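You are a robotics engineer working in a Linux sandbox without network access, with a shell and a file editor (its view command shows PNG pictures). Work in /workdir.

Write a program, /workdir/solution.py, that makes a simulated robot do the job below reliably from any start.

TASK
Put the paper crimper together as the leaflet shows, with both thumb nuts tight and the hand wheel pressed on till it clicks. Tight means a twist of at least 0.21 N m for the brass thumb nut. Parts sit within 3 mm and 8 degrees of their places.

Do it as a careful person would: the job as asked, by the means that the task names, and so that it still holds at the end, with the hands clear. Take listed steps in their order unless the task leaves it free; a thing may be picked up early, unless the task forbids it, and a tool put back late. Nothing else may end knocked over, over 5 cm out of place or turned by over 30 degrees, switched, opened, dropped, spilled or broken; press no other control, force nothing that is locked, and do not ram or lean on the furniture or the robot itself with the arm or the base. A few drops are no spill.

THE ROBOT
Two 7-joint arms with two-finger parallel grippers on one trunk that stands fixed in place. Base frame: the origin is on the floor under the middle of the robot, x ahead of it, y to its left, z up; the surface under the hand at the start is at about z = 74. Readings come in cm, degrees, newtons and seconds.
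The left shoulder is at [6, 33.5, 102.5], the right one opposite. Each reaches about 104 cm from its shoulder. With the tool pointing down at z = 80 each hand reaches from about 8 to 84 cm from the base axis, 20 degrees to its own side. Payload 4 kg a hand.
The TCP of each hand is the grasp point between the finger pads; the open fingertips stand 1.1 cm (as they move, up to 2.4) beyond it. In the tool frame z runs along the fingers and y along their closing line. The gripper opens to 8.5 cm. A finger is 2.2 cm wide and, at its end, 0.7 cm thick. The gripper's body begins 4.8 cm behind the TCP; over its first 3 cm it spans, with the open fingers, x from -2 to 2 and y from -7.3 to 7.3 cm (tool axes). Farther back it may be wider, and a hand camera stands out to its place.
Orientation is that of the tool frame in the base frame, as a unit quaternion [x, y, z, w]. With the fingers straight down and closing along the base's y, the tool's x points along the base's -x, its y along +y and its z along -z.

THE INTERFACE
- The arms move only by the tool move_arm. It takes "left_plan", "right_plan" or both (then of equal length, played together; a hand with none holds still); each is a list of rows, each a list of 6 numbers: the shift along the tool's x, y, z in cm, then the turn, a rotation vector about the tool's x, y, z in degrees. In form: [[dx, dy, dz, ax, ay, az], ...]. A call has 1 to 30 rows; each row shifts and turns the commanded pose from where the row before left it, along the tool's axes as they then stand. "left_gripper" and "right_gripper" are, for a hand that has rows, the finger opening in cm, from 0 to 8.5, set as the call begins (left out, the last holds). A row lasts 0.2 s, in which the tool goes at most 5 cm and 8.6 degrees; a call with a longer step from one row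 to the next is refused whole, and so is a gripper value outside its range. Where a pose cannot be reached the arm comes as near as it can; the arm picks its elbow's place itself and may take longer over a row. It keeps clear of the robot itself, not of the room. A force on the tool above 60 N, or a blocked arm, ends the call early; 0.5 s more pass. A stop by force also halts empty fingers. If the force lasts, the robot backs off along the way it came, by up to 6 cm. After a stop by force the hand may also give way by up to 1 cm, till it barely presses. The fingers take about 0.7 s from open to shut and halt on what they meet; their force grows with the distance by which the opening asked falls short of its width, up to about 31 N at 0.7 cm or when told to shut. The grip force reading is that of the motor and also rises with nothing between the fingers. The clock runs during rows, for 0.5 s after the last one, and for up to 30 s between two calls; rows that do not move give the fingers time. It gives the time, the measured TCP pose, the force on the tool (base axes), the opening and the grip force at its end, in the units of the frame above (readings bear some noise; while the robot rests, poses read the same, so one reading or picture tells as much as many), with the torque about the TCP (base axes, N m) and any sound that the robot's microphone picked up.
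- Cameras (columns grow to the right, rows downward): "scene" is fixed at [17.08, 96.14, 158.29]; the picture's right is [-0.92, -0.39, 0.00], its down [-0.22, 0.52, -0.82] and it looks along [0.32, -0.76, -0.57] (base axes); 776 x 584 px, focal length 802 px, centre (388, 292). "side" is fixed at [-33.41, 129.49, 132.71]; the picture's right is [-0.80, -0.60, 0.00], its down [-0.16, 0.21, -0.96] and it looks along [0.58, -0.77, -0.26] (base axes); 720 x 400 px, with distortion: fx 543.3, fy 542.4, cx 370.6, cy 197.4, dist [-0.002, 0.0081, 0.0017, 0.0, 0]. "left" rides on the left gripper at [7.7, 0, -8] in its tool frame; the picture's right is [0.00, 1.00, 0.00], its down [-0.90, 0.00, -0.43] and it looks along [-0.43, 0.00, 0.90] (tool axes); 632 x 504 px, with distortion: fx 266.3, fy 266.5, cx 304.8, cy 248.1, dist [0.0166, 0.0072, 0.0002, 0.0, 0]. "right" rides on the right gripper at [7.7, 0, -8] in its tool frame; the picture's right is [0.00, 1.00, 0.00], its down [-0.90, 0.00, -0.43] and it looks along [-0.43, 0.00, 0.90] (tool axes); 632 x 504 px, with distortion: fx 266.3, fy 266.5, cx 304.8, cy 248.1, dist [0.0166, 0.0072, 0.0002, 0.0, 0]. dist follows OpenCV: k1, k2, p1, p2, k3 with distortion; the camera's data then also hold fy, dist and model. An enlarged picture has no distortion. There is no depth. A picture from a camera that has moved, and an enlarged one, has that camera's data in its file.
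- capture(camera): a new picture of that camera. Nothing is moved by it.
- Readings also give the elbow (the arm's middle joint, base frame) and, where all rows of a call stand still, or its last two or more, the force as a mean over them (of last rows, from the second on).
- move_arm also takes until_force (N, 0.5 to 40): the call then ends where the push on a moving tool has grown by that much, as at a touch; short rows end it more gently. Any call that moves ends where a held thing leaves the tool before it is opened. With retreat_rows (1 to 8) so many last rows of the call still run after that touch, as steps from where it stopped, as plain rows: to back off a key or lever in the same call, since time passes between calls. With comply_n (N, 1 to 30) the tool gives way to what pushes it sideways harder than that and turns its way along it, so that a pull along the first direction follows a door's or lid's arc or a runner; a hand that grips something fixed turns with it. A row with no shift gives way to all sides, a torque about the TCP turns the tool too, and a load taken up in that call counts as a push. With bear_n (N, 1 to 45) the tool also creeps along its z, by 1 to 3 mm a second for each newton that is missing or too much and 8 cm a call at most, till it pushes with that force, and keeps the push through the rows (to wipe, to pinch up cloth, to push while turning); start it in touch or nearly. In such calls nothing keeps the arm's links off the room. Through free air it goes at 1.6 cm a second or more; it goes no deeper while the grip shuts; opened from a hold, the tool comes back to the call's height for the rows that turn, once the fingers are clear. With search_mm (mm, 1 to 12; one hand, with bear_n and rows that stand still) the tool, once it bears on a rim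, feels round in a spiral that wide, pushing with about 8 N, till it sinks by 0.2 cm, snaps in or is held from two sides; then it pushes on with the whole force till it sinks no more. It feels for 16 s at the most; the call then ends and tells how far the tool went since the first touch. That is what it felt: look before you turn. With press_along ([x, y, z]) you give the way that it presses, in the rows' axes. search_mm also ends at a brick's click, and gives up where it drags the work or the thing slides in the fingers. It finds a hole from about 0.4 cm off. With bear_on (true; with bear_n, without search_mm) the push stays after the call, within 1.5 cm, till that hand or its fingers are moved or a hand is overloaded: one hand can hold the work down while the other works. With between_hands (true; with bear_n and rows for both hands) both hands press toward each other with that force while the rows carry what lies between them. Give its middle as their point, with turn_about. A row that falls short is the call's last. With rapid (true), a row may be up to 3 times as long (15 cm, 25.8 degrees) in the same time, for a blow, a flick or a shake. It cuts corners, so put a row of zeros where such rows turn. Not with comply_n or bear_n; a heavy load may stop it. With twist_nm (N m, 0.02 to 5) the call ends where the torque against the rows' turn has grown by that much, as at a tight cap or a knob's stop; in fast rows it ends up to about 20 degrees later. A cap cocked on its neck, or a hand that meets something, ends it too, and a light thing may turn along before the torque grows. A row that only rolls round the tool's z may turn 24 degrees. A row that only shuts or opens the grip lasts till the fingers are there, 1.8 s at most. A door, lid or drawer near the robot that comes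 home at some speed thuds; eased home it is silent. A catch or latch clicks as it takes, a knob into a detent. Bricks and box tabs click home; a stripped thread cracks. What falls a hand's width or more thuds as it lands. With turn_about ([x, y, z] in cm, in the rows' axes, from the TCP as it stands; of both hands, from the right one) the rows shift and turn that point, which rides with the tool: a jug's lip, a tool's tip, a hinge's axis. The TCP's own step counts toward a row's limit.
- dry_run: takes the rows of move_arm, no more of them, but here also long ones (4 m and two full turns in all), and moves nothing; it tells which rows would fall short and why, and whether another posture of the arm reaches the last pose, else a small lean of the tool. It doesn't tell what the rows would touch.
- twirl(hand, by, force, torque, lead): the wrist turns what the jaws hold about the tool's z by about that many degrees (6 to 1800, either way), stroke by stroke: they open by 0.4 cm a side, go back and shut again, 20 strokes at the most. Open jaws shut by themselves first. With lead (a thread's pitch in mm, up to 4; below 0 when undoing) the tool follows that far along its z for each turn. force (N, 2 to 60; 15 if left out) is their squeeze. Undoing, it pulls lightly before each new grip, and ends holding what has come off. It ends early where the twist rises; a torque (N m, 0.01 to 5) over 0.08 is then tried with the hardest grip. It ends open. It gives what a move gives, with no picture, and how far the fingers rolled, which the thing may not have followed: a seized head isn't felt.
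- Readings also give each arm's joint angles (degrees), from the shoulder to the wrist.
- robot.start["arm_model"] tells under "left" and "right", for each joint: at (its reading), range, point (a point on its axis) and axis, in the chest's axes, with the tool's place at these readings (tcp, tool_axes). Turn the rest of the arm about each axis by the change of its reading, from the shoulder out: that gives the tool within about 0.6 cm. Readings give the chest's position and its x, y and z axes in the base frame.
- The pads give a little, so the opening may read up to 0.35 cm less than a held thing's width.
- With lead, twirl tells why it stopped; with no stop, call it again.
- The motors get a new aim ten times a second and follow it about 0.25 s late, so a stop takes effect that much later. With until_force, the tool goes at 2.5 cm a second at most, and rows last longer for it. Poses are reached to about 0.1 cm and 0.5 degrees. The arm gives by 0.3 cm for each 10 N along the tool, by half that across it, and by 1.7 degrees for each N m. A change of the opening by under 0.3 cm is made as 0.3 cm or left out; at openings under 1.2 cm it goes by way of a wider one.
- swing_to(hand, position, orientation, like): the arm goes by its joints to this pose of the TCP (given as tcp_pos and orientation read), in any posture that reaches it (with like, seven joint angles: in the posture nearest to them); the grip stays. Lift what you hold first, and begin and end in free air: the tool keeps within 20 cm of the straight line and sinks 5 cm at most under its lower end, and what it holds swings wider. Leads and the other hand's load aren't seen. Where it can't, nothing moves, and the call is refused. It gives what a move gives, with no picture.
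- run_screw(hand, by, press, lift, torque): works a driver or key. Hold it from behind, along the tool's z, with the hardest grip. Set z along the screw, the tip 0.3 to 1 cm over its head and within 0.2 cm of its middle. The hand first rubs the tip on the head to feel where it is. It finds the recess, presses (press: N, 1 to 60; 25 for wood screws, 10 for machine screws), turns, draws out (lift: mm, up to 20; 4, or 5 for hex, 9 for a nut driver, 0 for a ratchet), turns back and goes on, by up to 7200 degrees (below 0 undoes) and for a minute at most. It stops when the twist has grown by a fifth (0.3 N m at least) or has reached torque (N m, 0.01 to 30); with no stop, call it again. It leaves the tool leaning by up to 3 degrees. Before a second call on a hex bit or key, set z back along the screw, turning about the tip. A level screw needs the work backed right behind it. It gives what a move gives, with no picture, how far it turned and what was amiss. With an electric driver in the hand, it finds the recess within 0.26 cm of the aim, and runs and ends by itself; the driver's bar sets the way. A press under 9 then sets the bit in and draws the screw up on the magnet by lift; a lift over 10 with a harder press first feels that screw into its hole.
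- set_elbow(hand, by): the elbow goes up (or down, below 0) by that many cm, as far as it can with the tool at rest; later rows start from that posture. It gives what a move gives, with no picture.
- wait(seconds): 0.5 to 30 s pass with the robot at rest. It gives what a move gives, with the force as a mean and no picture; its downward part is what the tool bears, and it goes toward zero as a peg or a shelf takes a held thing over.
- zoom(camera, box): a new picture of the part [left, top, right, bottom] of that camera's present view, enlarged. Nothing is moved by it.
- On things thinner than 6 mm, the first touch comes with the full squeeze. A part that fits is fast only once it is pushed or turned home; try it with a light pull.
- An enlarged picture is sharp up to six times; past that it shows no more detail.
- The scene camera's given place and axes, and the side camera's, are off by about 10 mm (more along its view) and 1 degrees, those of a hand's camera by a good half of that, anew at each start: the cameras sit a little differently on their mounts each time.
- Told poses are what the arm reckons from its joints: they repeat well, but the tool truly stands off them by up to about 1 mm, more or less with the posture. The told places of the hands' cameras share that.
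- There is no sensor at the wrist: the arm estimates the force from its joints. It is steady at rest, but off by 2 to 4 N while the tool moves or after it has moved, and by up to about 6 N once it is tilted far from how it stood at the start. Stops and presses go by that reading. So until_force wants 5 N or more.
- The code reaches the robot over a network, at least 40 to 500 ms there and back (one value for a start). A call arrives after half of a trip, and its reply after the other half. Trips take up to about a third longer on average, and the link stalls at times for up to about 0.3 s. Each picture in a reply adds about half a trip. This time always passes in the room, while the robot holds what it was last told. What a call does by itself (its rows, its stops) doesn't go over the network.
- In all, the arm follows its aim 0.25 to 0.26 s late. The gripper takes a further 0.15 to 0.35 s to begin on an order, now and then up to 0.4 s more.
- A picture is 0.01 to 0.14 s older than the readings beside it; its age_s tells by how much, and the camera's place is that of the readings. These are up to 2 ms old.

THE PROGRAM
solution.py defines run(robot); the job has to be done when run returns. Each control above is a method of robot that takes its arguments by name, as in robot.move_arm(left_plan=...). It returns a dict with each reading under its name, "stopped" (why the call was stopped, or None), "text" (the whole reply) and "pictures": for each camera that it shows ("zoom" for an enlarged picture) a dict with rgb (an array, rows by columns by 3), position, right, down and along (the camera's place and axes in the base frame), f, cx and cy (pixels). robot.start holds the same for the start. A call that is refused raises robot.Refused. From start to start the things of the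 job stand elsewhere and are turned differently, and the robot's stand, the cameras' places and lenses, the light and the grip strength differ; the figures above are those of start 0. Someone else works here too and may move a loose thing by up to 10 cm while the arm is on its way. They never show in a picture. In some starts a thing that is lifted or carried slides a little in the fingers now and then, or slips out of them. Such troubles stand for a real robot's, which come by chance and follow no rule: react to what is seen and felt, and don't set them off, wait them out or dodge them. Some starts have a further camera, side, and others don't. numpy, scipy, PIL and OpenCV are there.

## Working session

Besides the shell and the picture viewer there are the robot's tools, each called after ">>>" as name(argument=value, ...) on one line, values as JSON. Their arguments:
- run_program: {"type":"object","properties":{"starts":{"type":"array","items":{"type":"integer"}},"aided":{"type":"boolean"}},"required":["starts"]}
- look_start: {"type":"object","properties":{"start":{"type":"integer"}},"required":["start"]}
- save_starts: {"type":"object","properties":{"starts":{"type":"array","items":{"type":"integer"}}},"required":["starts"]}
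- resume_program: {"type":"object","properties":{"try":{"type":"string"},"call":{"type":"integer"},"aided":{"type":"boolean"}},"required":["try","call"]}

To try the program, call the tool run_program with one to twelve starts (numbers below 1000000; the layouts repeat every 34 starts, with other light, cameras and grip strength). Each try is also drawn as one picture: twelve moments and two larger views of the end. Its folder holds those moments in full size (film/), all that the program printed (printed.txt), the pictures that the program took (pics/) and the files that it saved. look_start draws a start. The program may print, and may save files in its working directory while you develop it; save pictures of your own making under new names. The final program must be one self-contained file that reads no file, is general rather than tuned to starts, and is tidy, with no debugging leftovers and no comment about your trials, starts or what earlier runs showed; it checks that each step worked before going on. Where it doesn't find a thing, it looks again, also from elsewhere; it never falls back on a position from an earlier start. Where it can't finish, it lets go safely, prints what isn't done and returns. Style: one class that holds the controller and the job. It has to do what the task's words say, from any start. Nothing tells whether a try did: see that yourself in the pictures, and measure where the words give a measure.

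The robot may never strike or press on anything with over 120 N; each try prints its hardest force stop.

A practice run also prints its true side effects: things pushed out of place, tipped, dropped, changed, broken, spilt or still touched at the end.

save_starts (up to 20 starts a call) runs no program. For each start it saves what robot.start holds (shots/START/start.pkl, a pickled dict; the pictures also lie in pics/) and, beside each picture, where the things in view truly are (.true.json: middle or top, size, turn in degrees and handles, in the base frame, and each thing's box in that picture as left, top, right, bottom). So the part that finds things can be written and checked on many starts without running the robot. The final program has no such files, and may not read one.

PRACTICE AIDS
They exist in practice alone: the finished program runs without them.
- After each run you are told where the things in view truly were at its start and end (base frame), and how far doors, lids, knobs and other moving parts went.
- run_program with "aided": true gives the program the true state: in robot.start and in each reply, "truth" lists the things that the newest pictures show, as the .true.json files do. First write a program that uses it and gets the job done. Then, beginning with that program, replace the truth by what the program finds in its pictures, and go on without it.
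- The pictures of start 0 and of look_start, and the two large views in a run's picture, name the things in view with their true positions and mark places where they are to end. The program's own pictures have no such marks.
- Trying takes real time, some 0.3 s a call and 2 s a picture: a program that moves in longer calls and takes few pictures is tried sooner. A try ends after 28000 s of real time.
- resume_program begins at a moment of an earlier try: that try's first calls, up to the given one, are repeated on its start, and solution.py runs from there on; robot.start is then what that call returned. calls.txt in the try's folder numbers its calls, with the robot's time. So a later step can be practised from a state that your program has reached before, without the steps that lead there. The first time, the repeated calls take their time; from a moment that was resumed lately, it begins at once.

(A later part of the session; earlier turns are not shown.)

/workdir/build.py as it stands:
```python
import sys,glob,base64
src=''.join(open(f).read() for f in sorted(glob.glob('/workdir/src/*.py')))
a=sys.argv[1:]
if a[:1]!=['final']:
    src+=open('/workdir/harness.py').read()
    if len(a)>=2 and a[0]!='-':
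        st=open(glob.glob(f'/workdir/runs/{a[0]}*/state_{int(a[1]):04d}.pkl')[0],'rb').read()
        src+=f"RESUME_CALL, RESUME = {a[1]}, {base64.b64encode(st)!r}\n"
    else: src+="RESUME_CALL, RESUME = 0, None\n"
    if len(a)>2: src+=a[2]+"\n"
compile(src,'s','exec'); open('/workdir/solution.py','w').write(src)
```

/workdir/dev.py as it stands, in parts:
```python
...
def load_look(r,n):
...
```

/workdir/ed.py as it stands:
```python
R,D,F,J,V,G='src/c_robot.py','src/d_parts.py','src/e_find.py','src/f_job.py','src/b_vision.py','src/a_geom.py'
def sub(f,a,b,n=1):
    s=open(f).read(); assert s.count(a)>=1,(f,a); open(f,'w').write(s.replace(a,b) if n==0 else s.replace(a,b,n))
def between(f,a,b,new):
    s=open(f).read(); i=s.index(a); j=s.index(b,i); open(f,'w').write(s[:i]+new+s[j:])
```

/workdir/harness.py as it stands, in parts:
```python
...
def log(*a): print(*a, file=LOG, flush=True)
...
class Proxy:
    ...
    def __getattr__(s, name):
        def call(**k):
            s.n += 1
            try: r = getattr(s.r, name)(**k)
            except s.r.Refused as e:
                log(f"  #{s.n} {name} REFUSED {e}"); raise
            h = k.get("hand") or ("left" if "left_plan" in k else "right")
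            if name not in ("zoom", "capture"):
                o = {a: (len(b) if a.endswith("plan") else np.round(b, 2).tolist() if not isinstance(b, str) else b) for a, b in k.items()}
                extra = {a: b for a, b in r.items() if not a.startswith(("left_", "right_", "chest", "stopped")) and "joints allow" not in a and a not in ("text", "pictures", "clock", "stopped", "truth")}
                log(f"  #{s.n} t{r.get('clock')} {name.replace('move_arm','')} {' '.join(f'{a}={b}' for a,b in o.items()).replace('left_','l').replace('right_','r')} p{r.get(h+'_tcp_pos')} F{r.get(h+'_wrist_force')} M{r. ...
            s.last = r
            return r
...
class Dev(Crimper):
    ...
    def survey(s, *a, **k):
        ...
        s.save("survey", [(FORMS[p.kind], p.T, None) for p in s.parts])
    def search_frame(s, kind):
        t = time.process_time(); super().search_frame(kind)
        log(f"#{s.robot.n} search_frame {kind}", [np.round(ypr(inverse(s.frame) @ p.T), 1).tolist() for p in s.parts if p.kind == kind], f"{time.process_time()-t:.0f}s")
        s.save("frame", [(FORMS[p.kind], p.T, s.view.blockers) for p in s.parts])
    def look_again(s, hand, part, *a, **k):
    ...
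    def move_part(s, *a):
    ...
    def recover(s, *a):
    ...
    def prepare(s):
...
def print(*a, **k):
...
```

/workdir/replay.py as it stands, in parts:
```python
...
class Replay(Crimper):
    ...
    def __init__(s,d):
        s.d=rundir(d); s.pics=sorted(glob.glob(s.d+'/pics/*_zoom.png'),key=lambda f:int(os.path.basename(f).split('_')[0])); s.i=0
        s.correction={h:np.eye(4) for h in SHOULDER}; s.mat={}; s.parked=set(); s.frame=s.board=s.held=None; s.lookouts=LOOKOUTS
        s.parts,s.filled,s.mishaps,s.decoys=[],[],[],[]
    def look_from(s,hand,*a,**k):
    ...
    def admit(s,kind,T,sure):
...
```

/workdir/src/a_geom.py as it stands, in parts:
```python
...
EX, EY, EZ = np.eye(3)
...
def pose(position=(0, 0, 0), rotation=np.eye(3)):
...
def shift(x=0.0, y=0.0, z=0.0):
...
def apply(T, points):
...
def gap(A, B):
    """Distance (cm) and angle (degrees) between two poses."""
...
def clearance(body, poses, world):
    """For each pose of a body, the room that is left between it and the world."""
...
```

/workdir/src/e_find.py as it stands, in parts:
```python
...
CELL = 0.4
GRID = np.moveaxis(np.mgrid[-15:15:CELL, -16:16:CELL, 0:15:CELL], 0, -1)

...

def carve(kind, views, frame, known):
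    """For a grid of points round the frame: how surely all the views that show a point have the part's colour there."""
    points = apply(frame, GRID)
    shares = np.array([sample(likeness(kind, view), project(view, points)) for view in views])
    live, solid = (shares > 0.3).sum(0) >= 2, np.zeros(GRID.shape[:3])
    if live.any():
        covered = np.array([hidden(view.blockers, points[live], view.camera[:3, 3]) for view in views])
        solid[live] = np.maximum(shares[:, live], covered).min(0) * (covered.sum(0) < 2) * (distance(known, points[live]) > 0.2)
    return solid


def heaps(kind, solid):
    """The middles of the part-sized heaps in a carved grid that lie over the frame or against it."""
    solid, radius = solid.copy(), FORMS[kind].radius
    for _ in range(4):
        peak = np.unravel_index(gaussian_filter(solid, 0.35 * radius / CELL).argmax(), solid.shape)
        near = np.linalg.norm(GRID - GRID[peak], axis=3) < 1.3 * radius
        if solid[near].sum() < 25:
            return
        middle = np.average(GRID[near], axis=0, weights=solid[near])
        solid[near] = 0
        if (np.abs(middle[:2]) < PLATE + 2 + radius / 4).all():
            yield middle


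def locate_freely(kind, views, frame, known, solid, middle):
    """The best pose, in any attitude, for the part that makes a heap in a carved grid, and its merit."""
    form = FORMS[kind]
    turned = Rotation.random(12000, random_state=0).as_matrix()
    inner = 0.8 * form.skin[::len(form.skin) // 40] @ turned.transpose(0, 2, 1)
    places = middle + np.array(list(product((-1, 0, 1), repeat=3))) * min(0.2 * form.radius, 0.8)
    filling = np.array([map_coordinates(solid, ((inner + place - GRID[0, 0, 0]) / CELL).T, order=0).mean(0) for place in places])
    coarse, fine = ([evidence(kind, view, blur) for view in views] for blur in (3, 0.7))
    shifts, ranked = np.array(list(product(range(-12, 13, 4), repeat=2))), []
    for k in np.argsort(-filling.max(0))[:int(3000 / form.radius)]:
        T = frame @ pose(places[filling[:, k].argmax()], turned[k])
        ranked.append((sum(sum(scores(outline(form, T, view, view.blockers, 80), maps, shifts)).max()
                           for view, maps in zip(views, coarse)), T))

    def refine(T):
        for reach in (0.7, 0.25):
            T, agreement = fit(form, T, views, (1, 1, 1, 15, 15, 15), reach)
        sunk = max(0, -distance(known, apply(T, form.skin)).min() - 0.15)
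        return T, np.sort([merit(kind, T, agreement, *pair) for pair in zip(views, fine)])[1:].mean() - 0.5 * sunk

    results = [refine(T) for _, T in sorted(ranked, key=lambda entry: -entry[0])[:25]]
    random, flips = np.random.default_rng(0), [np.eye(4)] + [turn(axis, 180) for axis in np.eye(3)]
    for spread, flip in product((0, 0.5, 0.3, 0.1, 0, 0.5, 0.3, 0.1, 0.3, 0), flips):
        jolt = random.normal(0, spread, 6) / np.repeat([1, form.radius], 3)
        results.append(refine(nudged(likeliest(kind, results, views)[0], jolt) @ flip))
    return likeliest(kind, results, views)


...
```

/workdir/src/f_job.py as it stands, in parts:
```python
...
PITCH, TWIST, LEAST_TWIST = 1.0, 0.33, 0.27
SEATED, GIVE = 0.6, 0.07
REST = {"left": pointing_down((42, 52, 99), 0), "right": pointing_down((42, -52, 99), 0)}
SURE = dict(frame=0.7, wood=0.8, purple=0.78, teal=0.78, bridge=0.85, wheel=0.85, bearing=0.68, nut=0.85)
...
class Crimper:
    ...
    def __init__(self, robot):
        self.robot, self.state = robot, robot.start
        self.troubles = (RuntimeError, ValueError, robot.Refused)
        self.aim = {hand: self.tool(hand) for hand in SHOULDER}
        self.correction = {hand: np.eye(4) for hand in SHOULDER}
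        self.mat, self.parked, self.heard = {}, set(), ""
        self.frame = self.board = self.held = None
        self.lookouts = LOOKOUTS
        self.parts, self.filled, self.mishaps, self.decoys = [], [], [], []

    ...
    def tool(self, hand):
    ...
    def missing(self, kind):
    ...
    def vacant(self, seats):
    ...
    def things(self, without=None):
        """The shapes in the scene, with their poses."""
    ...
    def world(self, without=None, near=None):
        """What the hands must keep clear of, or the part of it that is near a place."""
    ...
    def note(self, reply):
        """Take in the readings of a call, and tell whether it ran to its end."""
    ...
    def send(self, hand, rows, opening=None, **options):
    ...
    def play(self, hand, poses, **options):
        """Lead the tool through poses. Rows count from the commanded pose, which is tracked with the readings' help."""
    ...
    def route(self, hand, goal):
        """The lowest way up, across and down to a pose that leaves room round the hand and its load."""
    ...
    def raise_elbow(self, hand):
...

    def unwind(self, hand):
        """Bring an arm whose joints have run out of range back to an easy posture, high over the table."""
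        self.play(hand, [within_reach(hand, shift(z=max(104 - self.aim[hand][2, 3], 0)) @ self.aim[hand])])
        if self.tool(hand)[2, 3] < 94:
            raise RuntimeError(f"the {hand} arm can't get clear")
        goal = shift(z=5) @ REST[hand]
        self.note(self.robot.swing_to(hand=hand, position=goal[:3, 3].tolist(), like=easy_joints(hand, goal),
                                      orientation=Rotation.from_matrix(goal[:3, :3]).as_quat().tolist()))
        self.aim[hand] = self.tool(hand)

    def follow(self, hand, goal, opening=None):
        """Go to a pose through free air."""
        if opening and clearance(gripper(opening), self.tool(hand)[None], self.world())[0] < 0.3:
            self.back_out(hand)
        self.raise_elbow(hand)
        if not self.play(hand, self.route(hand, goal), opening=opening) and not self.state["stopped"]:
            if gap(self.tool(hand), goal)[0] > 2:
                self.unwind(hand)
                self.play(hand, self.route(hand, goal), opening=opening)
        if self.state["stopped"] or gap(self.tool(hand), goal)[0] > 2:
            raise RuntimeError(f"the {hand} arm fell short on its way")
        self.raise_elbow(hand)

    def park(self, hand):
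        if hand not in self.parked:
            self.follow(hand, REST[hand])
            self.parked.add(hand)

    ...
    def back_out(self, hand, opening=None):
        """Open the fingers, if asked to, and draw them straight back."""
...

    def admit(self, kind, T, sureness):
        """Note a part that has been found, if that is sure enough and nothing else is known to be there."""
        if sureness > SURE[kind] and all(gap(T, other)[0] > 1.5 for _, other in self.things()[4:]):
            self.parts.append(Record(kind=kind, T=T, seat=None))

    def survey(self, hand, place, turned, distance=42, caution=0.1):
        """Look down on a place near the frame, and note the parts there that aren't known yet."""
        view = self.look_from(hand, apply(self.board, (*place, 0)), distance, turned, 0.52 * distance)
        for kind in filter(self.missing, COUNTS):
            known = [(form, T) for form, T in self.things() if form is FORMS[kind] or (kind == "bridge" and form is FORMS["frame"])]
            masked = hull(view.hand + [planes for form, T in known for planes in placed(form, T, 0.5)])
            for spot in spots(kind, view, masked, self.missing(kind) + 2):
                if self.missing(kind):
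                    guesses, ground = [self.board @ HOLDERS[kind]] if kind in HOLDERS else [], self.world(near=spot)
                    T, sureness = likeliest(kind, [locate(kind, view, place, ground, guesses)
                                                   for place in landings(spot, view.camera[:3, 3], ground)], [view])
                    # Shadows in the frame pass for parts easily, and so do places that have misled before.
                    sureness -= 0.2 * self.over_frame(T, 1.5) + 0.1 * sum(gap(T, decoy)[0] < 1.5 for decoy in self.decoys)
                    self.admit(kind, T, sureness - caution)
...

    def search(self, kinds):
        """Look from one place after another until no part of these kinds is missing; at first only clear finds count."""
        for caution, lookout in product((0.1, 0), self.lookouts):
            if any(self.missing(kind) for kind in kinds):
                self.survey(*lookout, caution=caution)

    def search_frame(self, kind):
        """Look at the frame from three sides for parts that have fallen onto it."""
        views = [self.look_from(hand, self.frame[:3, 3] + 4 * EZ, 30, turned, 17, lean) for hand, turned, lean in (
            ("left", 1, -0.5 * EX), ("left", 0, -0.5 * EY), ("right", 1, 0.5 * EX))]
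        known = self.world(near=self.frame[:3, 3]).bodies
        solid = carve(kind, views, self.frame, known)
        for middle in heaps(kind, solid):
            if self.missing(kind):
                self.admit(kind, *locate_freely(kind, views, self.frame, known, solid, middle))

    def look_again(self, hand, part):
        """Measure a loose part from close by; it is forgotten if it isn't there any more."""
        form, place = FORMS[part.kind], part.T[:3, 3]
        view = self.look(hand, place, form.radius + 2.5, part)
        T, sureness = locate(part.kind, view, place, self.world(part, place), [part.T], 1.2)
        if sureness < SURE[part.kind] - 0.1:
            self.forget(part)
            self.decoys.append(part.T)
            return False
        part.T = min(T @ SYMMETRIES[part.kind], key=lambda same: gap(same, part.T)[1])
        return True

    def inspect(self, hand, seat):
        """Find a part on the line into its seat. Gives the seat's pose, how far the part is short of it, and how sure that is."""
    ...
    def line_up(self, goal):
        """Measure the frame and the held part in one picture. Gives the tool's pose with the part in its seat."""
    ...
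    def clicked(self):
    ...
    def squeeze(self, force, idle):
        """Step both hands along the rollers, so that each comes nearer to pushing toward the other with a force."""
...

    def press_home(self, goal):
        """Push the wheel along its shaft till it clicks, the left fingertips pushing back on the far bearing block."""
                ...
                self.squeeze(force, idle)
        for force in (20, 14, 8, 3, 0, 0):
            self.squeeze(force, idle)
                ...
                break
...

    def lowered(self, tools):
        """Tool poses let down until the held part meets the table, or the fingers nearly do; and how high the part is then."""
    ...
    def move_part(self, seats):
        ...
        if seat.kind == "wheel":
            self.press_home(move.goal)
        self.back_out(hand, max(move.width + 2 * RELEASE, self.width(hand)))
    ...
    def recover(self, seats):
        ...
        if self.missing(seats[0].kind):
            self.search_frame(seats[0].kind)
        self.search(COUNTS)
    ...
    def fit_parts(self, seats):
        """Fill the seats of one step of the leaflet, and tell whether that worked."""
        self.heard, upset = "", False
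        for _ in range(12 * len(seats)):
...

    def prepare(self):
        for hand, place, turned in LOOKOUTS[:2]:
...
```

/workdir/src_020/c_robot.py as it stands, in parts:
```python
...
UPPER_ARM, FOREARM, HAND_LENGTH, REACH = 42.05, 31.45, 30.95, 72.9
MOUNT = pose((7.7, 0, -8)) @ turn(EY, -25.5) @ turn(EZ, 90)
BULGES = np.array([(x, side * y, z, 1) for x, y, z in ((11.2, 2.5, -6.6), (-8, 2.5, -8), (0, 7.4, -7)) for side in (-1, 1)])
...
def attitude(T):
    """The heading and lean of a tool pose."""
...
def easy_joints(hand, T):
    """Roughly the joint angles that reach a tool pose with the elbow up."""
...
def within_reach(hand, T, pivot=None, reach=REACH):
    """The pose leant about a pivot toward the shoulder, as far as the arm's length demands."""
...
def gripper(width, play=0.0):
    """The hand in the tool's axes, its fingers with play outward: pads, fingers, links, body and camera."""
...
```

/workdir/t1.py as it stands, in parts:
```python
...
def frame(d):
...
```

```bash
cd /workdir && for r in 021_start115 021_start120; do echo $r; grep -n "CHOOSE hand wheel" runs/$r/log.txt | cut -d: -f1 | tail -1 | xargs -I{} tail -n +{} runs/$r/log.txt | cut -c1-210 | tail -n 42; done
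```

```text
021_start115
  #240 t549.0  rplan=3 rgripper=0.0 p[70.03, -32.77, 78.45] F[-0.8, 1.0, -0.1] M[0.04, -0.33, 0.05] w4.32 g27.9  
  #241 t550.6  rplan=4 p[70.02, -32.77, 81.28] F[-0.6, 2.9, -1.4] M[-0.45, -0.29, 0.06] w4.32 g27.8  
  #242 t554.4  rplan=16 p[64.41, -14.85, 82.65] F[-0.8, 1.7, -1.3] M[-0.12, -0.11, 0.08] w4.32 g27.6  
#243 held wheel moved [-0.07  0.08 -0.06 -0.   -0.28  0.06]
#243 line_up frame [ 0.03  0.06 -0.01  0.   -0.   -0.02] home [  64.4   -12.13   82.64 -179.99   -0.25   89.86] off [ 0.01 -2.72  0.01 -0.25 -0.01 -0.03]
  #244 t555.8  rplan=1 p[64.42, -14.36, 82.64] F[-2.1, 2.6, -2.1] M[-0.26, -0.41, -0.1] w4.32 g27.6  
  #245 t556.6  rplan=1 p[64.38, -14.37, 82.62] F[-2.6, 2.0, -0.6] M[-0.27, -0.51, -0.18] w4.32 g27.7  
  #246 t557.3  rplan=1 p[64.4, -14.37, 82.62] F[-2.8, 1.8, -0.5] M[-0.33, -0.5, -0.04] w4.32 g27.7  
  #247 t560.1  rplan=11 until_force=10 p[64.37, -12.16, 82.73] F[-0.2, 0.3, 0.6] M[-0.33, -0.41, 0.01] w4.32 g27.6  
#248 held wheel moved [ 0.03  0.05  0.01  0.   -0.01 -0.  ]
#248 line_up frame [ 0.07  0.09  0.06 -0.02  0.01  0.09] home [  64.42  -12.14   82.73 -179.98   -0.24   89.97] off [-0.05 -0.02 -0.    0.16  0.22 -0.05]
  #249 t567.4  lplan=30 lgripper=0.0 p[64.48, 12.08, 95.27] F[-1.8, -0.6, 0.2] M[0.03, -0.35, 0.03] w0.0 g22.6  
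  #250 t569.1  lplan=6 lgripper=0.0 p[64.49, 12.11, 84.6] F[-1.4, 1.3, 1.5] M[-0.2, -0.23, 0.08] w0.0 g22.9  
  #251 t571.1 set_elbow hand=left by=7.01 p[64.48, 12.08, 84.7] F[0.9, 1.0, 1.0] M[-0.17, 0.1, -0.01] w0.0 g22.6  
  #252 t572.9  lplan=5 until_force=7 p[64.47, 9.64, 84.61] F[0.3, -0.6, 1.1] M[0.06, 0.08, -0.01] w0.0 g22.5  
  #253 t574.1  rplan=3 lplan=3 p[64.46, 9.55, 84.72] F[0.5, 1.9, 1.2] M[0.11, 0.12, -0.03] w0.0 g18.2  
  #254 t575.3  rplan=3 lplan=3 p[64.47, 9.55, 84.73] F[0.4, 1.8, 1.1] M[0.12, 0.12, -0.03] w0.0 g17.8  
  #255 t576.4  rplan=3 lplan=3 p[64.5, 9.54, 84.7] F[-0.2, 4.5, 2.4] M[0.14, 0.08, -0.05] w0.0 g17.6  
  #256 t577.6  rplan=3 lplan=3 p[64.53, 9.52, 84.75] F[-2.5, 8.7, 2.2] M[0.16, 0.07, -0.1] w0.0 g17.7  
  #257 t578.7  rplan=3 lplan=3 p[64.53, 9.51, 84.75] F[-2.6, 10.2, 2.2] M[0.17, 0.05, -0.09] w0.0 g17.6  
  #258 t579.9  rplan=3 lplan=3 p[64.55, 9.49, 84.75] F[-4.1, 14.0, 3.0] M[0.23, 0.12, -0.14] w0.0 g17.7  
  #259 t581.1  rplan=3 lplan=3 p[64.54, 9.47, 84.76] F[-3.6, 16.8, 3.3] M[0.28, 0.13, -0.14] w0.0 g17.5  {'heard': 'snap'}
  #260 t582.2  rplan=3 lplan=3 p[64.55, 9.47, 84.76] F[-4.5, 18.0, 3.5] M[0.31, 0.15, -0.16] w0.0 g17.9  
  #261 t583.4  rplan=3 lplan=3 p[64.56, 9.48, 84.75] F[-4.3, 15.8, 4.5] M[0.24, 0.16, -0.15] w0.0 g17.8  
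  #262 t584.5  rplan=3 lplan=3 p[64.55, 9.51, 84.74] F[-1.4, 9.3, 2.9] M[0.17, 0.11, -0.13] w0.0 g17.7  
  #263 t585.7  rplan=3 lplan=3 p[64.55, 9.55, 84.73] F[-0.1, 3.6, 1.7] M[0.16, 0.15, -0.12] w0.0 g17.7  
  #264 t586.9  rplan=3 lplan=3 p[64.48, 9.6, 84.72] F[0.2, -1.1, 0.7] M[0.16, 0.0, -0.08] w0.0 g22.6  
  #265 t588.0  rplan=3 lplan=3 p[64.48, 9.63, 84.71] F[0.3, -1.1, 0.7] M[0.17, 0.01, -0.08] w0.0 g22.5  
  #266 t589.7  lplan=2 p[64.51, 13.47, 84.7] F[0.3, -0.1, 1.3] M[0.02, 0.02, 0.01] w0.0 g22.6  
  #267 t597.1  lplan=30 p[46.83, 43.81, 99.0] F[-1.0, 0.8, 1.0] M[-0.15, -0.11, -0.04] w0.0 g23.2  
  #268 t598.9  lplan=6 p[41.97, 52.07, 99.07] F[-0.9, 1.3, 1.9] M[-0.17, -0.06, 0.07] w0.0 g22.8  
#269 held wheel moved [-0.14 -0.04  0.11 -0.    3.83  0.04]
#269 line_up frame [ 0.07  0.08  0.08 -0.02  0.01  0.11] home [  64.46  -11.91   82.88 -179.97    3.59   90.03] off [-0.06 -0.09 -0.15  3.91  0.13 -0.19]
  #270 t600.4  rplan=2 until_force=10 p[64.4, -12.0, 82.74] F[0.5, 1.3, 0.9] M[-0.32, -0.27, 0.03] w4.32 g27.8  
#271 held wheel moved [ 0.01 -0.    0.    0.   -0.01  0.  ]
#271 line_up frame [ 0.07  0.07  0.07 -0.02  0.01  0.1 ] home [  64.46  -11.93   82.87 -179.97    3.58   90.02] off [-0.06 -0.07 -0.13  3.74  0.13 -0.19]
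  #272 t603.2  rplan=3 rgripper=4.84 p[64.38, -11.97, 82.73] F[-1.4, 2.4, -1.5] M[-0.28, -0.39, 0.03] w4.89 g0.0  
  #273 t604.5  rplan=4 p[64.35, -11.88, 87.19] F[0.5, 2.0, -0.7] M[-0.23, -0.1, 0.2] w4.89 g0.1  
#274 inspect hand wheel short -0.09 sure 0.71 frame [ 0.08  0.08  0.04 -0.01  0.    0.06]
  #275 t609.3  rplan=15 p[42.12, -52.1, 98.76] F[-0.9, 1.4, -1.4] M[0.06, -0.24, 0.14] w4.89 g0.1  
PRINT The crimper is put together.
PRINT calls 275 clock 609.3 done 12
021_start120
  #222 t517.2  rplan=16 p[59.58, -14.71, 82.69] F[-0.4, 0.7, -0.2] M[-0.05, -0.15, -0.05] w4.32 g28.5  
#223 held wheel moved [-0.03  0.11 -0.13 -0.   -0.1   0.03]
#223 line_up frame [-0.03  0.02  0.   -0.   -0.   -0.03] home [ 59.47 -12.06  82.54 179.99  -0.09  90.1 ] off [ 0.11 -2.65  0.15  0.15 -0.08  0.31]
  #224 t518.7  rplan=1 p[59.47, -14.28, 82.49] F[0.9, -1.2, -0.7] M[0.13, -0.04, 0.03] w4.32 g28.9  
  #225 t521.5  rplan=11 until_force=10 p[59.45, -12.12, 82.59] F[0.5, -1.6, -1.1] M[0.07, -0.12, 0.01] w4.32 g28.5  
#226 held wheel moved [-0.34 -0.01  0.32 -0.01 -1.09  0.05]
#226 line_up frame [ 0.02  0.04  0.05 -0.01 -0.03 -0.18] home [ 59.49 -11.74  82.9  179.97  -1.17  89.99] off [-0.04 -0.38 -0.31 -1.17  0.03  0.01]
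  #227 t528.8  lplan=30 lgripper=0.0 p[59.59, 12.27, 95.35] F[-0.3, 0.1, 1.1] M[0.02, 0.0, 0.12] w0.0 g16.7  
  #228 t530.5  lplan=6 lgripper=0.0 p[59.57, 12.23, 84.53] F[-0.8, 0.0, 1.8] M[-0.05, -0.09, 0.03] w0.0 g15.7  
  #229 t532.4  lplan=5 until_force=7 p[59.54, 9.75, 84.64] F[-0.3, 0.9, 0.7] M[-0.16, 0.12, -0.06] w0.0 g16.5  
  #230 t533.5  rplan=3 lplan=3 p[59.58, 9.63, 84.65] F[0.3, 2.2, 0.3] M[-0.12, 0.11, -0.06] w0.0 g18.9  
  #231 t534.7  rplan=3 lplan=3 p[59.57, 9.62, 84.65] F[0.4, 3.5, -0.1] M[-0.09, 0.11, -0.06] w0.0 g19.3  
  #232 t535.9  rplan=3 lplan=3 p[59.62, 9.59, 84.65] F[-0.6, 6.0, 1.0] M[-0.04, 0.06, -0.06] w0.0 g18.9  
  #233 t537.1  rplan=3 lplan=3 p[59.67, 9.56, 84.67] F[-0.6, 8.4, 1.5] M[0.0, 0.04, -0.09] w0.0 g19.2  
  #234 t538.3  rplan=3 lplan=3 p[59.68, 9.53, 84.68] F[-0.8, 11.9, 2.0] M[0.05, 0.03, -0.1] w0.0 g18.9  
  #235 t539.4  rplan=3 lplan=3 p[59.67, 9.5, 84.69] F[-2.4, 15.7, 3.1] M[0.12, 0.02, -0.13] w0.0 g18.9  
  #236 t540.6  rplan=3 lplan=3 p[59.68, 9.47, 84.7] F[-3.7, 18.9, 3.7] M[0.15, 0.05, -0.15] w0.0 g19.0  
  #237 t541.8  rplan=3 lplan=3 p[59.68, 9.45, 84.7] F[-3.6, 21.1, 4.0] M[0.21, 0.07, -0.15] w0.0 g19.0  {'heard': 'snap'}
  #238 t543.0  rplan=3 lplan=3 p[59.69, 9.45, 84.7] F[-3.6, 21.0, 4.0] M[0.21, 0.05, -0.14] w0.0 g19.4  
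  #239 t544.1  rplan=3 lplan=3 p[59.68, 9.46, 84.7] F[-2.5, 16.5, 3.1] M[0.13, 0.03, -0.11] w0.0 g19.5  
  #240 t545.3  rplan=3 lplan=3 p[59.67, 9.49, 84.71] F[-1.2, 8.2, 2.4] M[0.15, -0.05, 0.03] w0.0 g19.0  
  #241 t546.5  rplan=3 lplan=3 p[59.63, 9.49, 84.69] F[-1.1, 5.2, 1.7] M[0.12, -0.04, 0.02] w0.0 g18.6  
  #242 t547.7  rplan=3 lplan=3 p[59.62, 9.5, 84.68] F[-0.6, 2.2, 0.6] M[0.0, -0.12, 0.07] w0.0 g19.1  
  #243 t548.8  rplan=3 lplan=3 p[59.49, 9.51, 84.7] F[-1.1, 0.3, 0.5] M[0.01, -0.1, 0.07] w0.0 g18.9  
  #244 t549.8  lplan=2 p[59.51, 13.56, 84.73] F[-0.6, -0.7, 0.6] M[0.01, -0.19, -0.06] w0.0 g16.4  
  #245 t556.5  lplan=30 p[45.73, 43.72, 99.07] F[-0.1, 0.0, -0.2] M[0.03, -0.17, 0.05] w0.0 g16.0  
  #246 t558.2  lplan=6 p[41.93, 51.98, 99.06] F[1.0, -0.7, -0.5] M[0.15, 0.06, 0.0] w0.0 g16.3  
#247 held wheel moved [ 0.14 -0.05 -0.13 -0.    3.9   0.03]
#247 line_up frame [ 0.01  0.04  0.05 -0.01 -0.03 -0.19] home [ 59.53 -11.78  82.78 179.97   2.73  90.01] off [-0.03 -0.26 -0.19  2.48 -0.06 -0.17]
  #248 t559.8  rplan=2 until_force=10 p[59.49, -11.9, 82.58] F[0.3, -2.7, 3.0] M[-0.11, -0.13, -0.01] w4.32 g28.0  
#249 held wheel moved [-0.01  0.01 -0.01  0.   -0.    0.01]
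#249 line_up frame [ 0.03  0.04  0.06 -0.01 -0.03 -0.16] home [ 59.54 -11.77  82.78 179.97   2.73  90.05] off [-0.05 -0.13 -0.2   2.57  0.02 -0.21]
  #250 t561.4  rplan=2 until_force=10 p[59.49, -11.9, 82.58] F[0.3, -3.0, 3.1] M[-0.11, -0.12, -0.01] w4.28 g28.0  
#251 held wheel moved [ 0.    0.   -0.    0.   -0.01  0.02]
#251 line_up frame [ 0.03  0.04  0.06 -0.01 -0.02 -0.15] home [ 59.54 -11.78  82.78 179.98   2.72  90.08] off [-0.05 -0.12 -0.2   2.56  0.02 -0.24]
  #252 t562.9  rplan=2 until_force=10 p[59.51, -11.89, 82.58] F[-0.1, -4.4, 3.4] M[-0.07, -0.12, 0.03] w4.28 g28.3  
  #253 t564.9  rplan=3 rgripper=4.84 p[59.49, -11.9, 82.58] F[0.4, -0.1, -0.6] M[-0.06, -0.12, -0.02] w4.88 g0.0  
  #254 t566.3  rplan=4 p[59.44, -11.45, 87.0] F[-0.4, -1.0, -1.2] M[0.12, -0.08, -0.02] w4.88 g0.0  
#255 inspect hand wheel short -0.11 sure 0.66 frame [ 0.04  0.05  0.04 -0.01 -0.03 -0.2 ]
  #256 t570.3  rplan=15 p[42.03, -52.01, 98.89] F[0.1, 0.9, -1.2] M[-0.19, -0.05, -0.08] w4.88 g0.0  
PRINT The crimper is put together.
PRINT calls 256 clock 570.3 done 12
```

```bash
cd /workdir && export OMP_NUM_THREADS=1 OPENBLAS_NUM_THREADS=1; cat > t30.py <<'E'
from dev import *
import re
seat=STEPS[-1][0]
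for d in sorted(glob.glob('runs/019*')):
    L=open(d+'/log.txt').read(); i=L.rfind("'snap'")
    if i<0: continue
    for n,rest in re.findall(r'#(\d+) (line_up.*|inspect hand wheel.*)',L[i:]):
        n=int(n); job,hand,view=load_look(d,n)
        tr={t['name']:t['centre'] for t in pickle.load(open(f'{d}/truth_{n:04d}.pkl','rb'))}
        fy=round((job.frame[1,3]-3.5)/5)*5+3.5
        home,short,sure=job.inspect(hand,seat)
        print(d[-7:],n,'true short %.2f'%(fy-10.3-tr.get('red hand wheel',[0,0,0])[1]),'teal %.2f'%(fy-1.1-tr.get('teal crimping roller',[0,0,0])[1]),'inspect %.2f %.2f'%(short,sure),'line_up',('%.2f'%-float(rest.split('off [')[1].split()[1])) if 'off' in rest else '-')
E
python3 t30.py
```

```text
start77 598 true short 0.10 teal 0.00 inspect -0.06 1.15 line_up -0.05
start77 601 true short -0.00 teal 0.00 inspect 0.19 1.18 line_up -
start78 713 true short 0.10 teal 0.10 inspect 0.05 1.10 line_up 0.06
start78 716 true short 0.10 teal 0.10 inspect 0.26 1.18 line_up -
start80 398 true short -0.20 teal -0.20 inspect -0.06 0.43 line_up 0.16
start80 400 true short -0.20 teal -0.20 inspect -0.09 0.44 line_up 0.15
start80 402 true short -0.20 teal -0.20 inspect -0.11 0.42 line_up 0.12
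start80 406 true short -0.20 teal -0.20 inspect -0.11 0.67 line_up -
start81 351 true short -0.10 teal -0.20 inspect -0.06 0.41 line_up -0.03
start81 354 true short -0.20 teal -0.20 inspect -0.07 0.75 line_up -
start82 414 true short -0.20 teal -0.30 inspect -0.12 0.55 line_up 0.26
start82 416 true short -0.20 teal -0.30 inspect -0.12 0.55 line_up 0.26
start82 418 true short -0.30 teal -0.30 inspect -0.13 0.54 line_up 0.29
start82 422 true short -0.20 teal -0.30 inspect -0.13 0.70 line_up -
start83 414 true short -0.10 teal -0.10 inspect 0.19 0.43 line_up 0.33
start83 416 true short -0.10 teal -0.10 inspect 0.17 0.44 line_up 0.28
start83 418 true short -0.20 teal -0.20 inspect -0.11 0.43 line_up 0.56
start83 422 true short -0.20 teal -0.20 inspect -0.10 0.62 line_up -
start86 742 true short 0.00 teal 0.00 inspect -0.11 1.09 line_up -0.12
start86 744 true short 0.00 teal 0.00 inspect -0.10 1.11 line_up -0.10
start86 746 true short 0.20 teal 0.20 inspect 0.13 1.10 line_up 0.13
start86 750 true short 0.10 teal 0.10 inspect -0.07 1.19 line_up -
```

```bash
cd /workdir && export OMP_NUM_THREADS=1 OPENBLAS_NUM_THREADS=1; python3 - <<'E'
from ed import *
# 1. unwinding
between(J,'    def unwind(self, hand):','    def park(self, hand):','''    def unwind(self, hand):
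        """Bring an arm whose joints are running out of range back to an easy posture, high over its place of rest."""
        goal = shift(z=5) @ REST[hand]
        self.play(hand, [within_reach(hand, shift(z=max(goal[2, 3] - self.aim[hand][2, 3], 0)) @ self.aim[hand])])
        self.play(hand, self.route(hand, shift(z=max(self.tool(hand)[2, 3], 88) - goal[2, 3]) @ goal) + [goal])
        if self.tool(hand)[2, 3] < 94:
            raise RuntimeError(f"the {hand} arm can't get clear")
        self.note(self.robot.swing_to(hand=hand, position=goal[:3, 3].tolist(), like=easy_joints(hand, goal),
                                      orientation=Rotation.from_matrix(goal[:3, :3]).as_quat().tolist()))
        self.aim[hand] = self.tool(hand)

    def follow(self, hand, goal, opening=None):
        """Go to a pose through free air."""
        if opening and clearance(gripper(opening), self.tool(hand)[None], self.world())[0] < 0.3:
            self.back_out(hand)
        if opening is not None and self.state[hand + "_joint angles"][1] < FLIPPED:
            self.unwind(hand)
        self.raise_elbow(hand)
        if not self.play(hand, self.route(hand, goal), opening=opening) and not self.state["stopped"]:
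            if gap(self.tool(hand), goal)[0] > 2:
                self.unwind(hand)
                self.play(hand, self.route(hand, goal), opening=opening)
        if self.state["stopped"] or gap(self.tool(hand), goal)[0] > 2:
            raise RuntimeError(f"the {hand} arm fell short on its way")
        self.raise_elbow(hand)

''')
sub(R,'MOUNT = pose(','FLIPPED = -15  # With its second joint below this, the shoulder has tipped over to where its first joint soon ends.\nMOUNT = pose(')
# 2. hunches
sub(J,'self.parts, self.filled, self.mishaps, self.decoys = [], [], [], []','self.parts, self.filled, self.mishaps, self.decoys, self.hunches = [], [], [], [], []')
between(J,'    def admit(self','    def survey(self','''    def admit(self, kind, T, sureness):
        """Note a find where nothing else is known to be: as a part if it is sure enough, else as a hunch."""
        if all(gap(T, other)[0] > 1.5 for _, other in self.things()[4:]):
            (self.parts if sureness > SURE[kind] else self.hunches).append(Record(kind=kind, T=T, seat=None, sureness=sureness))

''')
between(J,'    def search(self, kinds):','    def look_again(self','''    def search(self, kinds):
        """Look from one place after another until no part of these kinds is missing, and at last follow up the best hunches."""
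        for caution, lookout in product((0.1, 0), self.lookouts):
            if any(self.missing(kind) for kind in kinds):
                self.survey(*lookout, caution=caution)
        for kind in kinds:
            hunches = sorted((hunch for hunch in self.hunches if hunch.kind == kind), key=lambda hunch: -hunch.sureness)
            for _ in range(3):
                if hunches and self.missing(kind):
                    self.search_round(kind, pose((*hunches[0].T[:2, 3], self.frame[2, 3])))
                    hunches = [hunch for hunch in hunches if gap(hunch.T, hunches[0].T)[0] > 6]
        self.hunches = []

    def search_round(self, kind, centre):
        """Look at a place from three sides for parts that lie there in any attitude."""
        inward = (centre[1, 3] - self.frame[1, 3]) / 70
        left, right = (np.clip(lean + inward, -0.65, 0.65) * EX for lean in (-0.5, 0.5))
        views = [self.look_from(hand, centre[:3, 3] + 4 * EZ, 30, turned, 17, lean) for hand, turned, lean in (
            ("left", 1, left), ("left" if inward >= 0 else "right", 0, -0.5 * EY), ("right", 1, right))]
        known = self.world(near=centre[:3, 3]).bodies
        solid = carve(kind, views, centre, known)
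        for middle in heaps(kind, solid):
            if self.missing(kind):
                self.admit(kind, *locate_freely(kind, views, centre, known, solid, middle))

''')
sub(J,'self.search_frame(seats[0].kind)','self.search_round(seats[0].kind, self.frame)')
sub(F,'0:15:CELL]','-0.8:15:CELL]')
sub(F,'def carve(kind, views, frame, known):\n    """For a grid of points round the frame:','def carve(kind, views, centre, known):\n    """For a grid of points round a centre:')
sub(F,'points = apply(frame, GRID)','points = apply(centre, GRID)')
sub(F,'in a carved grid that lie over the frame or against it.','in a carved grid, leaving out those at its edge.')
sub(F,'def locate_freely(kind, views, frame, known','def locate_freely(kind, views, centre, known')
sub(F,'T = frame @ pose(places[filling','T = centre @ pose(places[filling')
# 3. repeated troubles
between(J,'        self.heard, upset = "", False','    def prepare(self):','''        self.heard, setbacks = "", []
        for _ in range(12 * len(seats)):
            try:
                if setbacks:
                    self.recover(seats)
                if not self.vacant(seats):
                    break
                self.move_part(self.vacant(seats))
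                setbacks = []
            except self.troubles as trouble:
                print("Looking again, because", trouble)
                setbacks.append(str(trouble))
                if setbacks.count(str(trouble)) > 5:
                    break
        return not self.vacant(seats)

''')
# 4. centring
between(J,'        for force in (20, 14, 8, 3, 0, 0):','    def lowered(self','''        for force in (20, 14, 8):
            self.squeeze(force, idle)
        middle = way @ self.tool("right")[:3, 3] - END_PLAY
        for force in (3, 0, 0):
            self.squeeze(force, idle)
        self.play("left", [pose(step * way) @ self.tool("left") for step in (1, 4)])
        self.park("left")
        if not self.clicked():
            raise RuntimeError("the hand wheel didn't click")
        # The push has shifted the roller to one end of its play; it is drawn back to the middle by the wheel.
        for _ in range(5):
            excess = np.clip(way @ self.tool("right")[:3, 3] - middle, -0.15, 0.15)
            if abs(excess) > 0.04:
                self.send("right", [[*(-excess * way @ self.tool("right")[:3, :3]).tolist(), 0.0, 0.0, 0.0]])
        self.aim["right"] = self.tool("right")

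''')
sub(J,'def press_home(self, goal):','def press_home(self):'); sub(J,'self.press_home(move.goal)','self.press_home()')
sub(J,'SEATED, GIVE = 0.6, 0.07','SEATED, GIVE, END_PLAY = 0.6, 0.07, 0.17')
H='harness.py'
sub(H,'''    def search_frame(s, kind):
        t = time.process_time(); super().search_frame(kind)
        log(f"#{s.robot.n} search_frame {kind}",''','''    def search_round(s, kind, centre):
        t = time.process_time(); super().search_round(kind, centre)
        log(f"#{s.robot.n} search_frame {kind} at {centre[:2, 3]}",''')
sub(H,'''p{r.get(h+'_tcp_pos')} F''','''p{r.get(h+'_tcp_pos')}{r.get('right_tcp_pos') if 'right_plan' in k and h == 'left' else ''} j{np.round(r.get(h+'_joint angles')[:3])} F''')
sub('replay.py','s.parts,s.filled,s.mishaps,s.decoys=[],[],[],[]','s.parts,s.filled,s.mishaps,s.decoys,s.hunches=[],[],[],[],[]')
E
python3 build.py - - 'DROP, FAST = 0, True
_slopes = slopes
def slopes(*a): return _slopes(*a)[:1]'
```

```text
(no output)
```

>>> run_program(starts=[120,114,115,116])

```text
start 120: the program ran to its end; ended at 2503 s after 844 calls; force stops 0; side effects: none; picture: runs/024_start120/film.png
truly, at the start (base frame, cm): wooden feed block middle [49.8, 35.6, 76.3], turned 176.0 degrees; wooden feed block middle [55.5, -36.3, 76.6], turned 18.0 degrees; purple crimping roller middle [73.8, 22.0, 76.7], turned -3.0 degrees; teal crimping roller middle [73.8, -25.1, 76.7], turned 2.0 degrees; bearing block middle [47.9, 17.2, 75.3], turned 46.0 degrees; bearing block middle [55.0, 27.6, 75.9], turned -149.0 degrees; bearing block middle [48.7, 23.9, 75.5], turned 130.0 degrees; bearing block middle [56.4, 19.1, 75.9], turned 123.0 degrees; crimper bridge middle [66.5, 22.0, 76.3], turned -90.0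 degrees; brass thumb nut middle [48.9, -24.5, 74.9], turned -139.0 degrees; brass thumb nut middle [57.5, -24.8, 75.6], turned -47.0 degrees; red hand wheel middle [65.0, -32.4, 77.1], turned 0.0 degrees; crimper frame middle [59.5, -1.5, 80.4], turned -90.0 degrees; crimper project board middle [64.0, -1.5, 75.7], turned -90.0 degrees
truly, at the end (base frame, cm): wooden feed block middle [54.1, -1.6, 78.0], turned 90.0 degrees; wooden feed block middle [65.0, -1.4, 78.0], turned 90.0 degrees; purple crimping roller middle [59.5, -1.5, 78.3], turned -180.0 degrees; teal crimping roller middle [59.5, -2.6, 81.4], turned -180.0 degrees; bearing block middle [59.5, 5.8, 82.9], turned 90.0 degrees; bearing block middle [59.5, -8.9, 79.8], turned -90.0 degrees; bearing block middle [48.7, 23.9, 75.4], turned 129.0 degrees; bearing block middle [59.5, 5.9, 79.8], turned 90.0 degrees; crimper bridge middle [66.5, 22.0, 76.3], turned -90.0 degrees; brass thumb nut middle [49.0, -24.4, 74.9], turned -140.0 degrees; brass thumb nut middle [57.5, -24.8, 75.6], turned -47.0 degrees; red hand wheel middle [65.0, -32.4, 77.1], turned 0.0 degrees
T: the right arm fell short on its way
T: the right arm fell short on its way
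T: the right arm fell short on its way
T: the right arm fell short on its way
T: the right arm fell short on its way
66, in fit_parts
    self.recover(seats)
    ~~~~~~~~~~~~^^^^^^^
  File "solution.py", line 1693, in recover
    if s._n > 4: raise KeyError("dev: too many troubles")
                 ^^^^^^^^^^^^^^^^^^^^^^^^^^^^^^^^^^^^^^^^
KeyError: 'dev: too many troubles'

calls 844 clock 2503.3 done 7

start 114: the program ran to its end; ended at 654 s after 277 calls; force stops 0; side effects: none; picture: runs/024_start114/film.png
truly, at the start (base frame, cm): wooden feed block middle [49.7, 17.8, 76.6], turned -99.0 degrees; wooden feed block middle [53.7, -18.5, 76.6], turned -35.0 degrees; purple crimping roller middle [68.8, 22.0, 76.7], turned -5.0 degrees; teal crimping roller middle [68.8, -25.1, 76.7], turned 1.0 degrees; bearing block middle [47.8, 29.9, 75.9], turned 80.0 degrees; bearing block middle [74.3, 28.5, 75.5], turned 34.0 degrees; bearing block middle [56.0, 27.2, 75.9], turned 73.0 degrees; bearing block middle [42.9, -12.1, 75.0], turned -10.0 degrees; crimper bridge middle [61.5, 22.0, 76.3], turned -90.0 degrees; brass thumb nut middle [49.5, -30.4, 75.6], turned -166.0 degrees; brass thumb nut middle [60.7, -38.8, 74.9], turned 28.0 degrees; red hand wheel middle [60.0, -32.4, 77.1], turned 0.0 degrees; crimper frame middle [54.5, -1.5, 80.4], turned -90.0 degrees; crimper project board middle [59.0, -1.5, 75.7], turned -90.0 degrees; crimper leaflet middle [86.9, -5.0, 87.3], turned -88.0 degrees
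truly, at the end (base frame, cm): wooden feed block middle [60.1, -1.6, 78.0], turned 90.0 degrees; wooden feed block middle [49.1, -1.5, 78.0], turned 90.0 degrees; purple crimping roller middle [54.5, -1.5, 78.3], turned 7.0 degrees; teal crimping roller middle [54.5, -2.6, 81.4], turned 164.0 degrees; bearing block middle [54.5, -9.0, 79.8], turned -90.0 degrees; bearing block middle [54.5, -8.9, 82.9], turned -90.0 degrees; bearing block middle [54.6, 5.9, 79.8], turned 90.0 degrees; bearing block middle [54.6, 5.8, 82.9], turned 90.0 degrees; crimper bridge middle [54.5, -1.6, 84.4], turned 89.0 degrees; brass thumb nut middle [56.0, -8.2, 86.1], turned -135.0 degrees; brass thumb nut middle [53.0, 5.2, 86.1], turned -136.0 degrees; red hand wheel middle [54.5, -11.9, 81.4], turned 0.0 degrees
The crimper is put together.
calls 277 clock 654.2 done 12

start 115: the program ran to its end; ended at 1697 s after 557 calls; force stops 0; side effects: none; picture: runs/024_start115/film.png
truly, at the start (base frame, cm): wooden feed block middle [54.6, 13.7, 76.6], turned 16.0 degrees; wooden feed block middle [56.2, -23.0, 76.6], turned -166.0 degrees; purple crimping roller middle [78.8, 22.0, 76.7], turned -1.0 degrees; teal crimping roller middle [78.8, -25.1, 76.7], turned 4.0 degrees; bearing block middle [67.9, 36.7, 75.1], turned 12.0 degrees; bearing block middle [57.2, 35.3, 75.6], turned 68.0 degrees; bearing block middle [64.0, 17.7, 75.9], turned 105.0 degrees; bearing block middle [64.8, 12.4, 75.9], turned -90.0 degrees; crimper bridge middle [71.5, 22.0, 76.3], turned -90.0 degrees; brass thumb nut middle [72.4, -24.6, 75.6], turned 26.0 degrees; brass thumb nut middle [61.5, -30.0, 75.6], turned -4.0 degrees; red hand wheel middle [70.0,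 -32.4, 77.1], turned 0.0 degrees; crimper frame middle [64.5, -1.5, 80.4], turned -90.0 degrees
truly, at the end (base frame, cm): wooden feed block middle [70.1, -1.5, 78.0], turned -90.0 degrees; wooden feed block middle [59.0, -1.4, 78.0], turned -90.0 degrees; purple crimping roller middle [64.5, -1.5, 78.3], turned 180.0 degrees; teal crimping roller middle [78.8, -25.1, 76.7], turned 9.0 degrees; bearing block middle [67.9, 36.7, 75.1], turned 12.0 degrees; bearing block middle [57.3, 35.4, 75.6], turned 69.0 degrees; bearing block middle [64.5, 6.0, 79.9], turned 90.0 degrees; bearing block middle [64.8, 12.4, 75.9], turned -90.0 degrees; crimper bridge middle [71.5, 22.0, 76.3], turned -90.0 degrees; brass thumb nut middle [72.4, -24.6, 75.6], turned 26.0 degrees; brass thumb nut middle [61.5, -30.0, 75.6], turned -4.0 degrees; red hand wheel middle [70.0, -32.4, 77.1], turned 0.0 degrees
T: the right arm fell short on its way
T: the right arm fell short on its way
T: the left arm fell short on its way
T: the left arm fell short on its way
T: the left arm fell short on its way
66, in fit_parts
    self.recover(seats)
    ~~~~~~~~~~~~^^^^^^^
  File "solution.py", line 1693, in recover
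    if s._n > 4: raise KeyError("dev: too many troubles")
                 ^^^^^^^^^^^^^^^^^^^^^^^^^^^^^^^^^^^^^^^^
KeyError: 'dev: too many troubles'

calls 557 clock 1696.9 done 4

start 116: the program ran to its end; ended at 1287 s after 430 calls; force stops 0; side effects: none; picture: runs/024_start116/film.png
truly, at the start (base frame, cm): wooden feed block middle [58.8, 20.3, 76.4], turned 28.0 degrees; wooden feed block middle [60.3, -10.0, 76.6], turned -170.0 degrees; purple crimping roller middle [83.8, 27.0, 76.7], turned -5.0 degrees; teal crimping roller middle [83.8, -20.1, 76.7], turned 0.0 degrees; bearing block middle [75.8, 38.7, 75.9], turned 30.0 degrees; bearing block middle [68.6, 19.9, 75.9], turned 163.0 degrees; bearing block middle [69.8, 25.7, 75.9], turned 90.0 degrees; bearing block middle [58.9, 30.4, 75.4], turned 108.0 degrees; crimper bridge middle [76.5, 27.0, 76.3], turned -90.0 degrees; brass thumb nut middle [61.2, -22.1, 75.6], turned -96.0 degrees; brass thumb nut middle [68.6, -34.3, 74.7], turned 142.0 degrees; red hand wheel middle [75.0, -27.4, 77.1], turned 0.0 degrees; crimper frame middle [69.5, 3.5, 80.4], turned -90.0 degrees; crimper project board middle [74.0, 3.5, 75.7], turned -90.0 degrees
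truly, at the end (base frame, cm): wooden feed block middle [75.0, 3.5, 78.0], turned 90.0 degrees; wooden feed block middle [64.1, 3.6, 78.0], turned -90.0 degrees; purple crimping roller middle [69.5, 3.6, 78.3], turned 180.0 degrees; teal crimping roller middle [69.5, 2.3, 81.4], turned 2.0 degrees; bearing block middle [69.5, 10.8, 82.9], turned 90.0 degrees; bearing block middle [69.5, -3.9, 79.8], turned -90.0 degrees; bearing block middle [69.6, 10.9, 79.8], turned 90.0 degrees; bearing block middle [69.5, -3.9, 82.9], turned -90.0 degrees; crimper bridge middle [69.6, 3.5, 84.4], turned -90.0 degrees; brass thumb nut middle [68.0, 10.2, 86.1], turned -45.0 degrees; brass thumb nut middle [71.0, -3.2, 86.1], turned 135.0 degrees; red hand wheel middle [69.5, -7.0, 81.4], turned 0.0 degrees
T: the fingers missed the bearing
The crimper is put together.
calls 430 clock 1287.0 done 12
```

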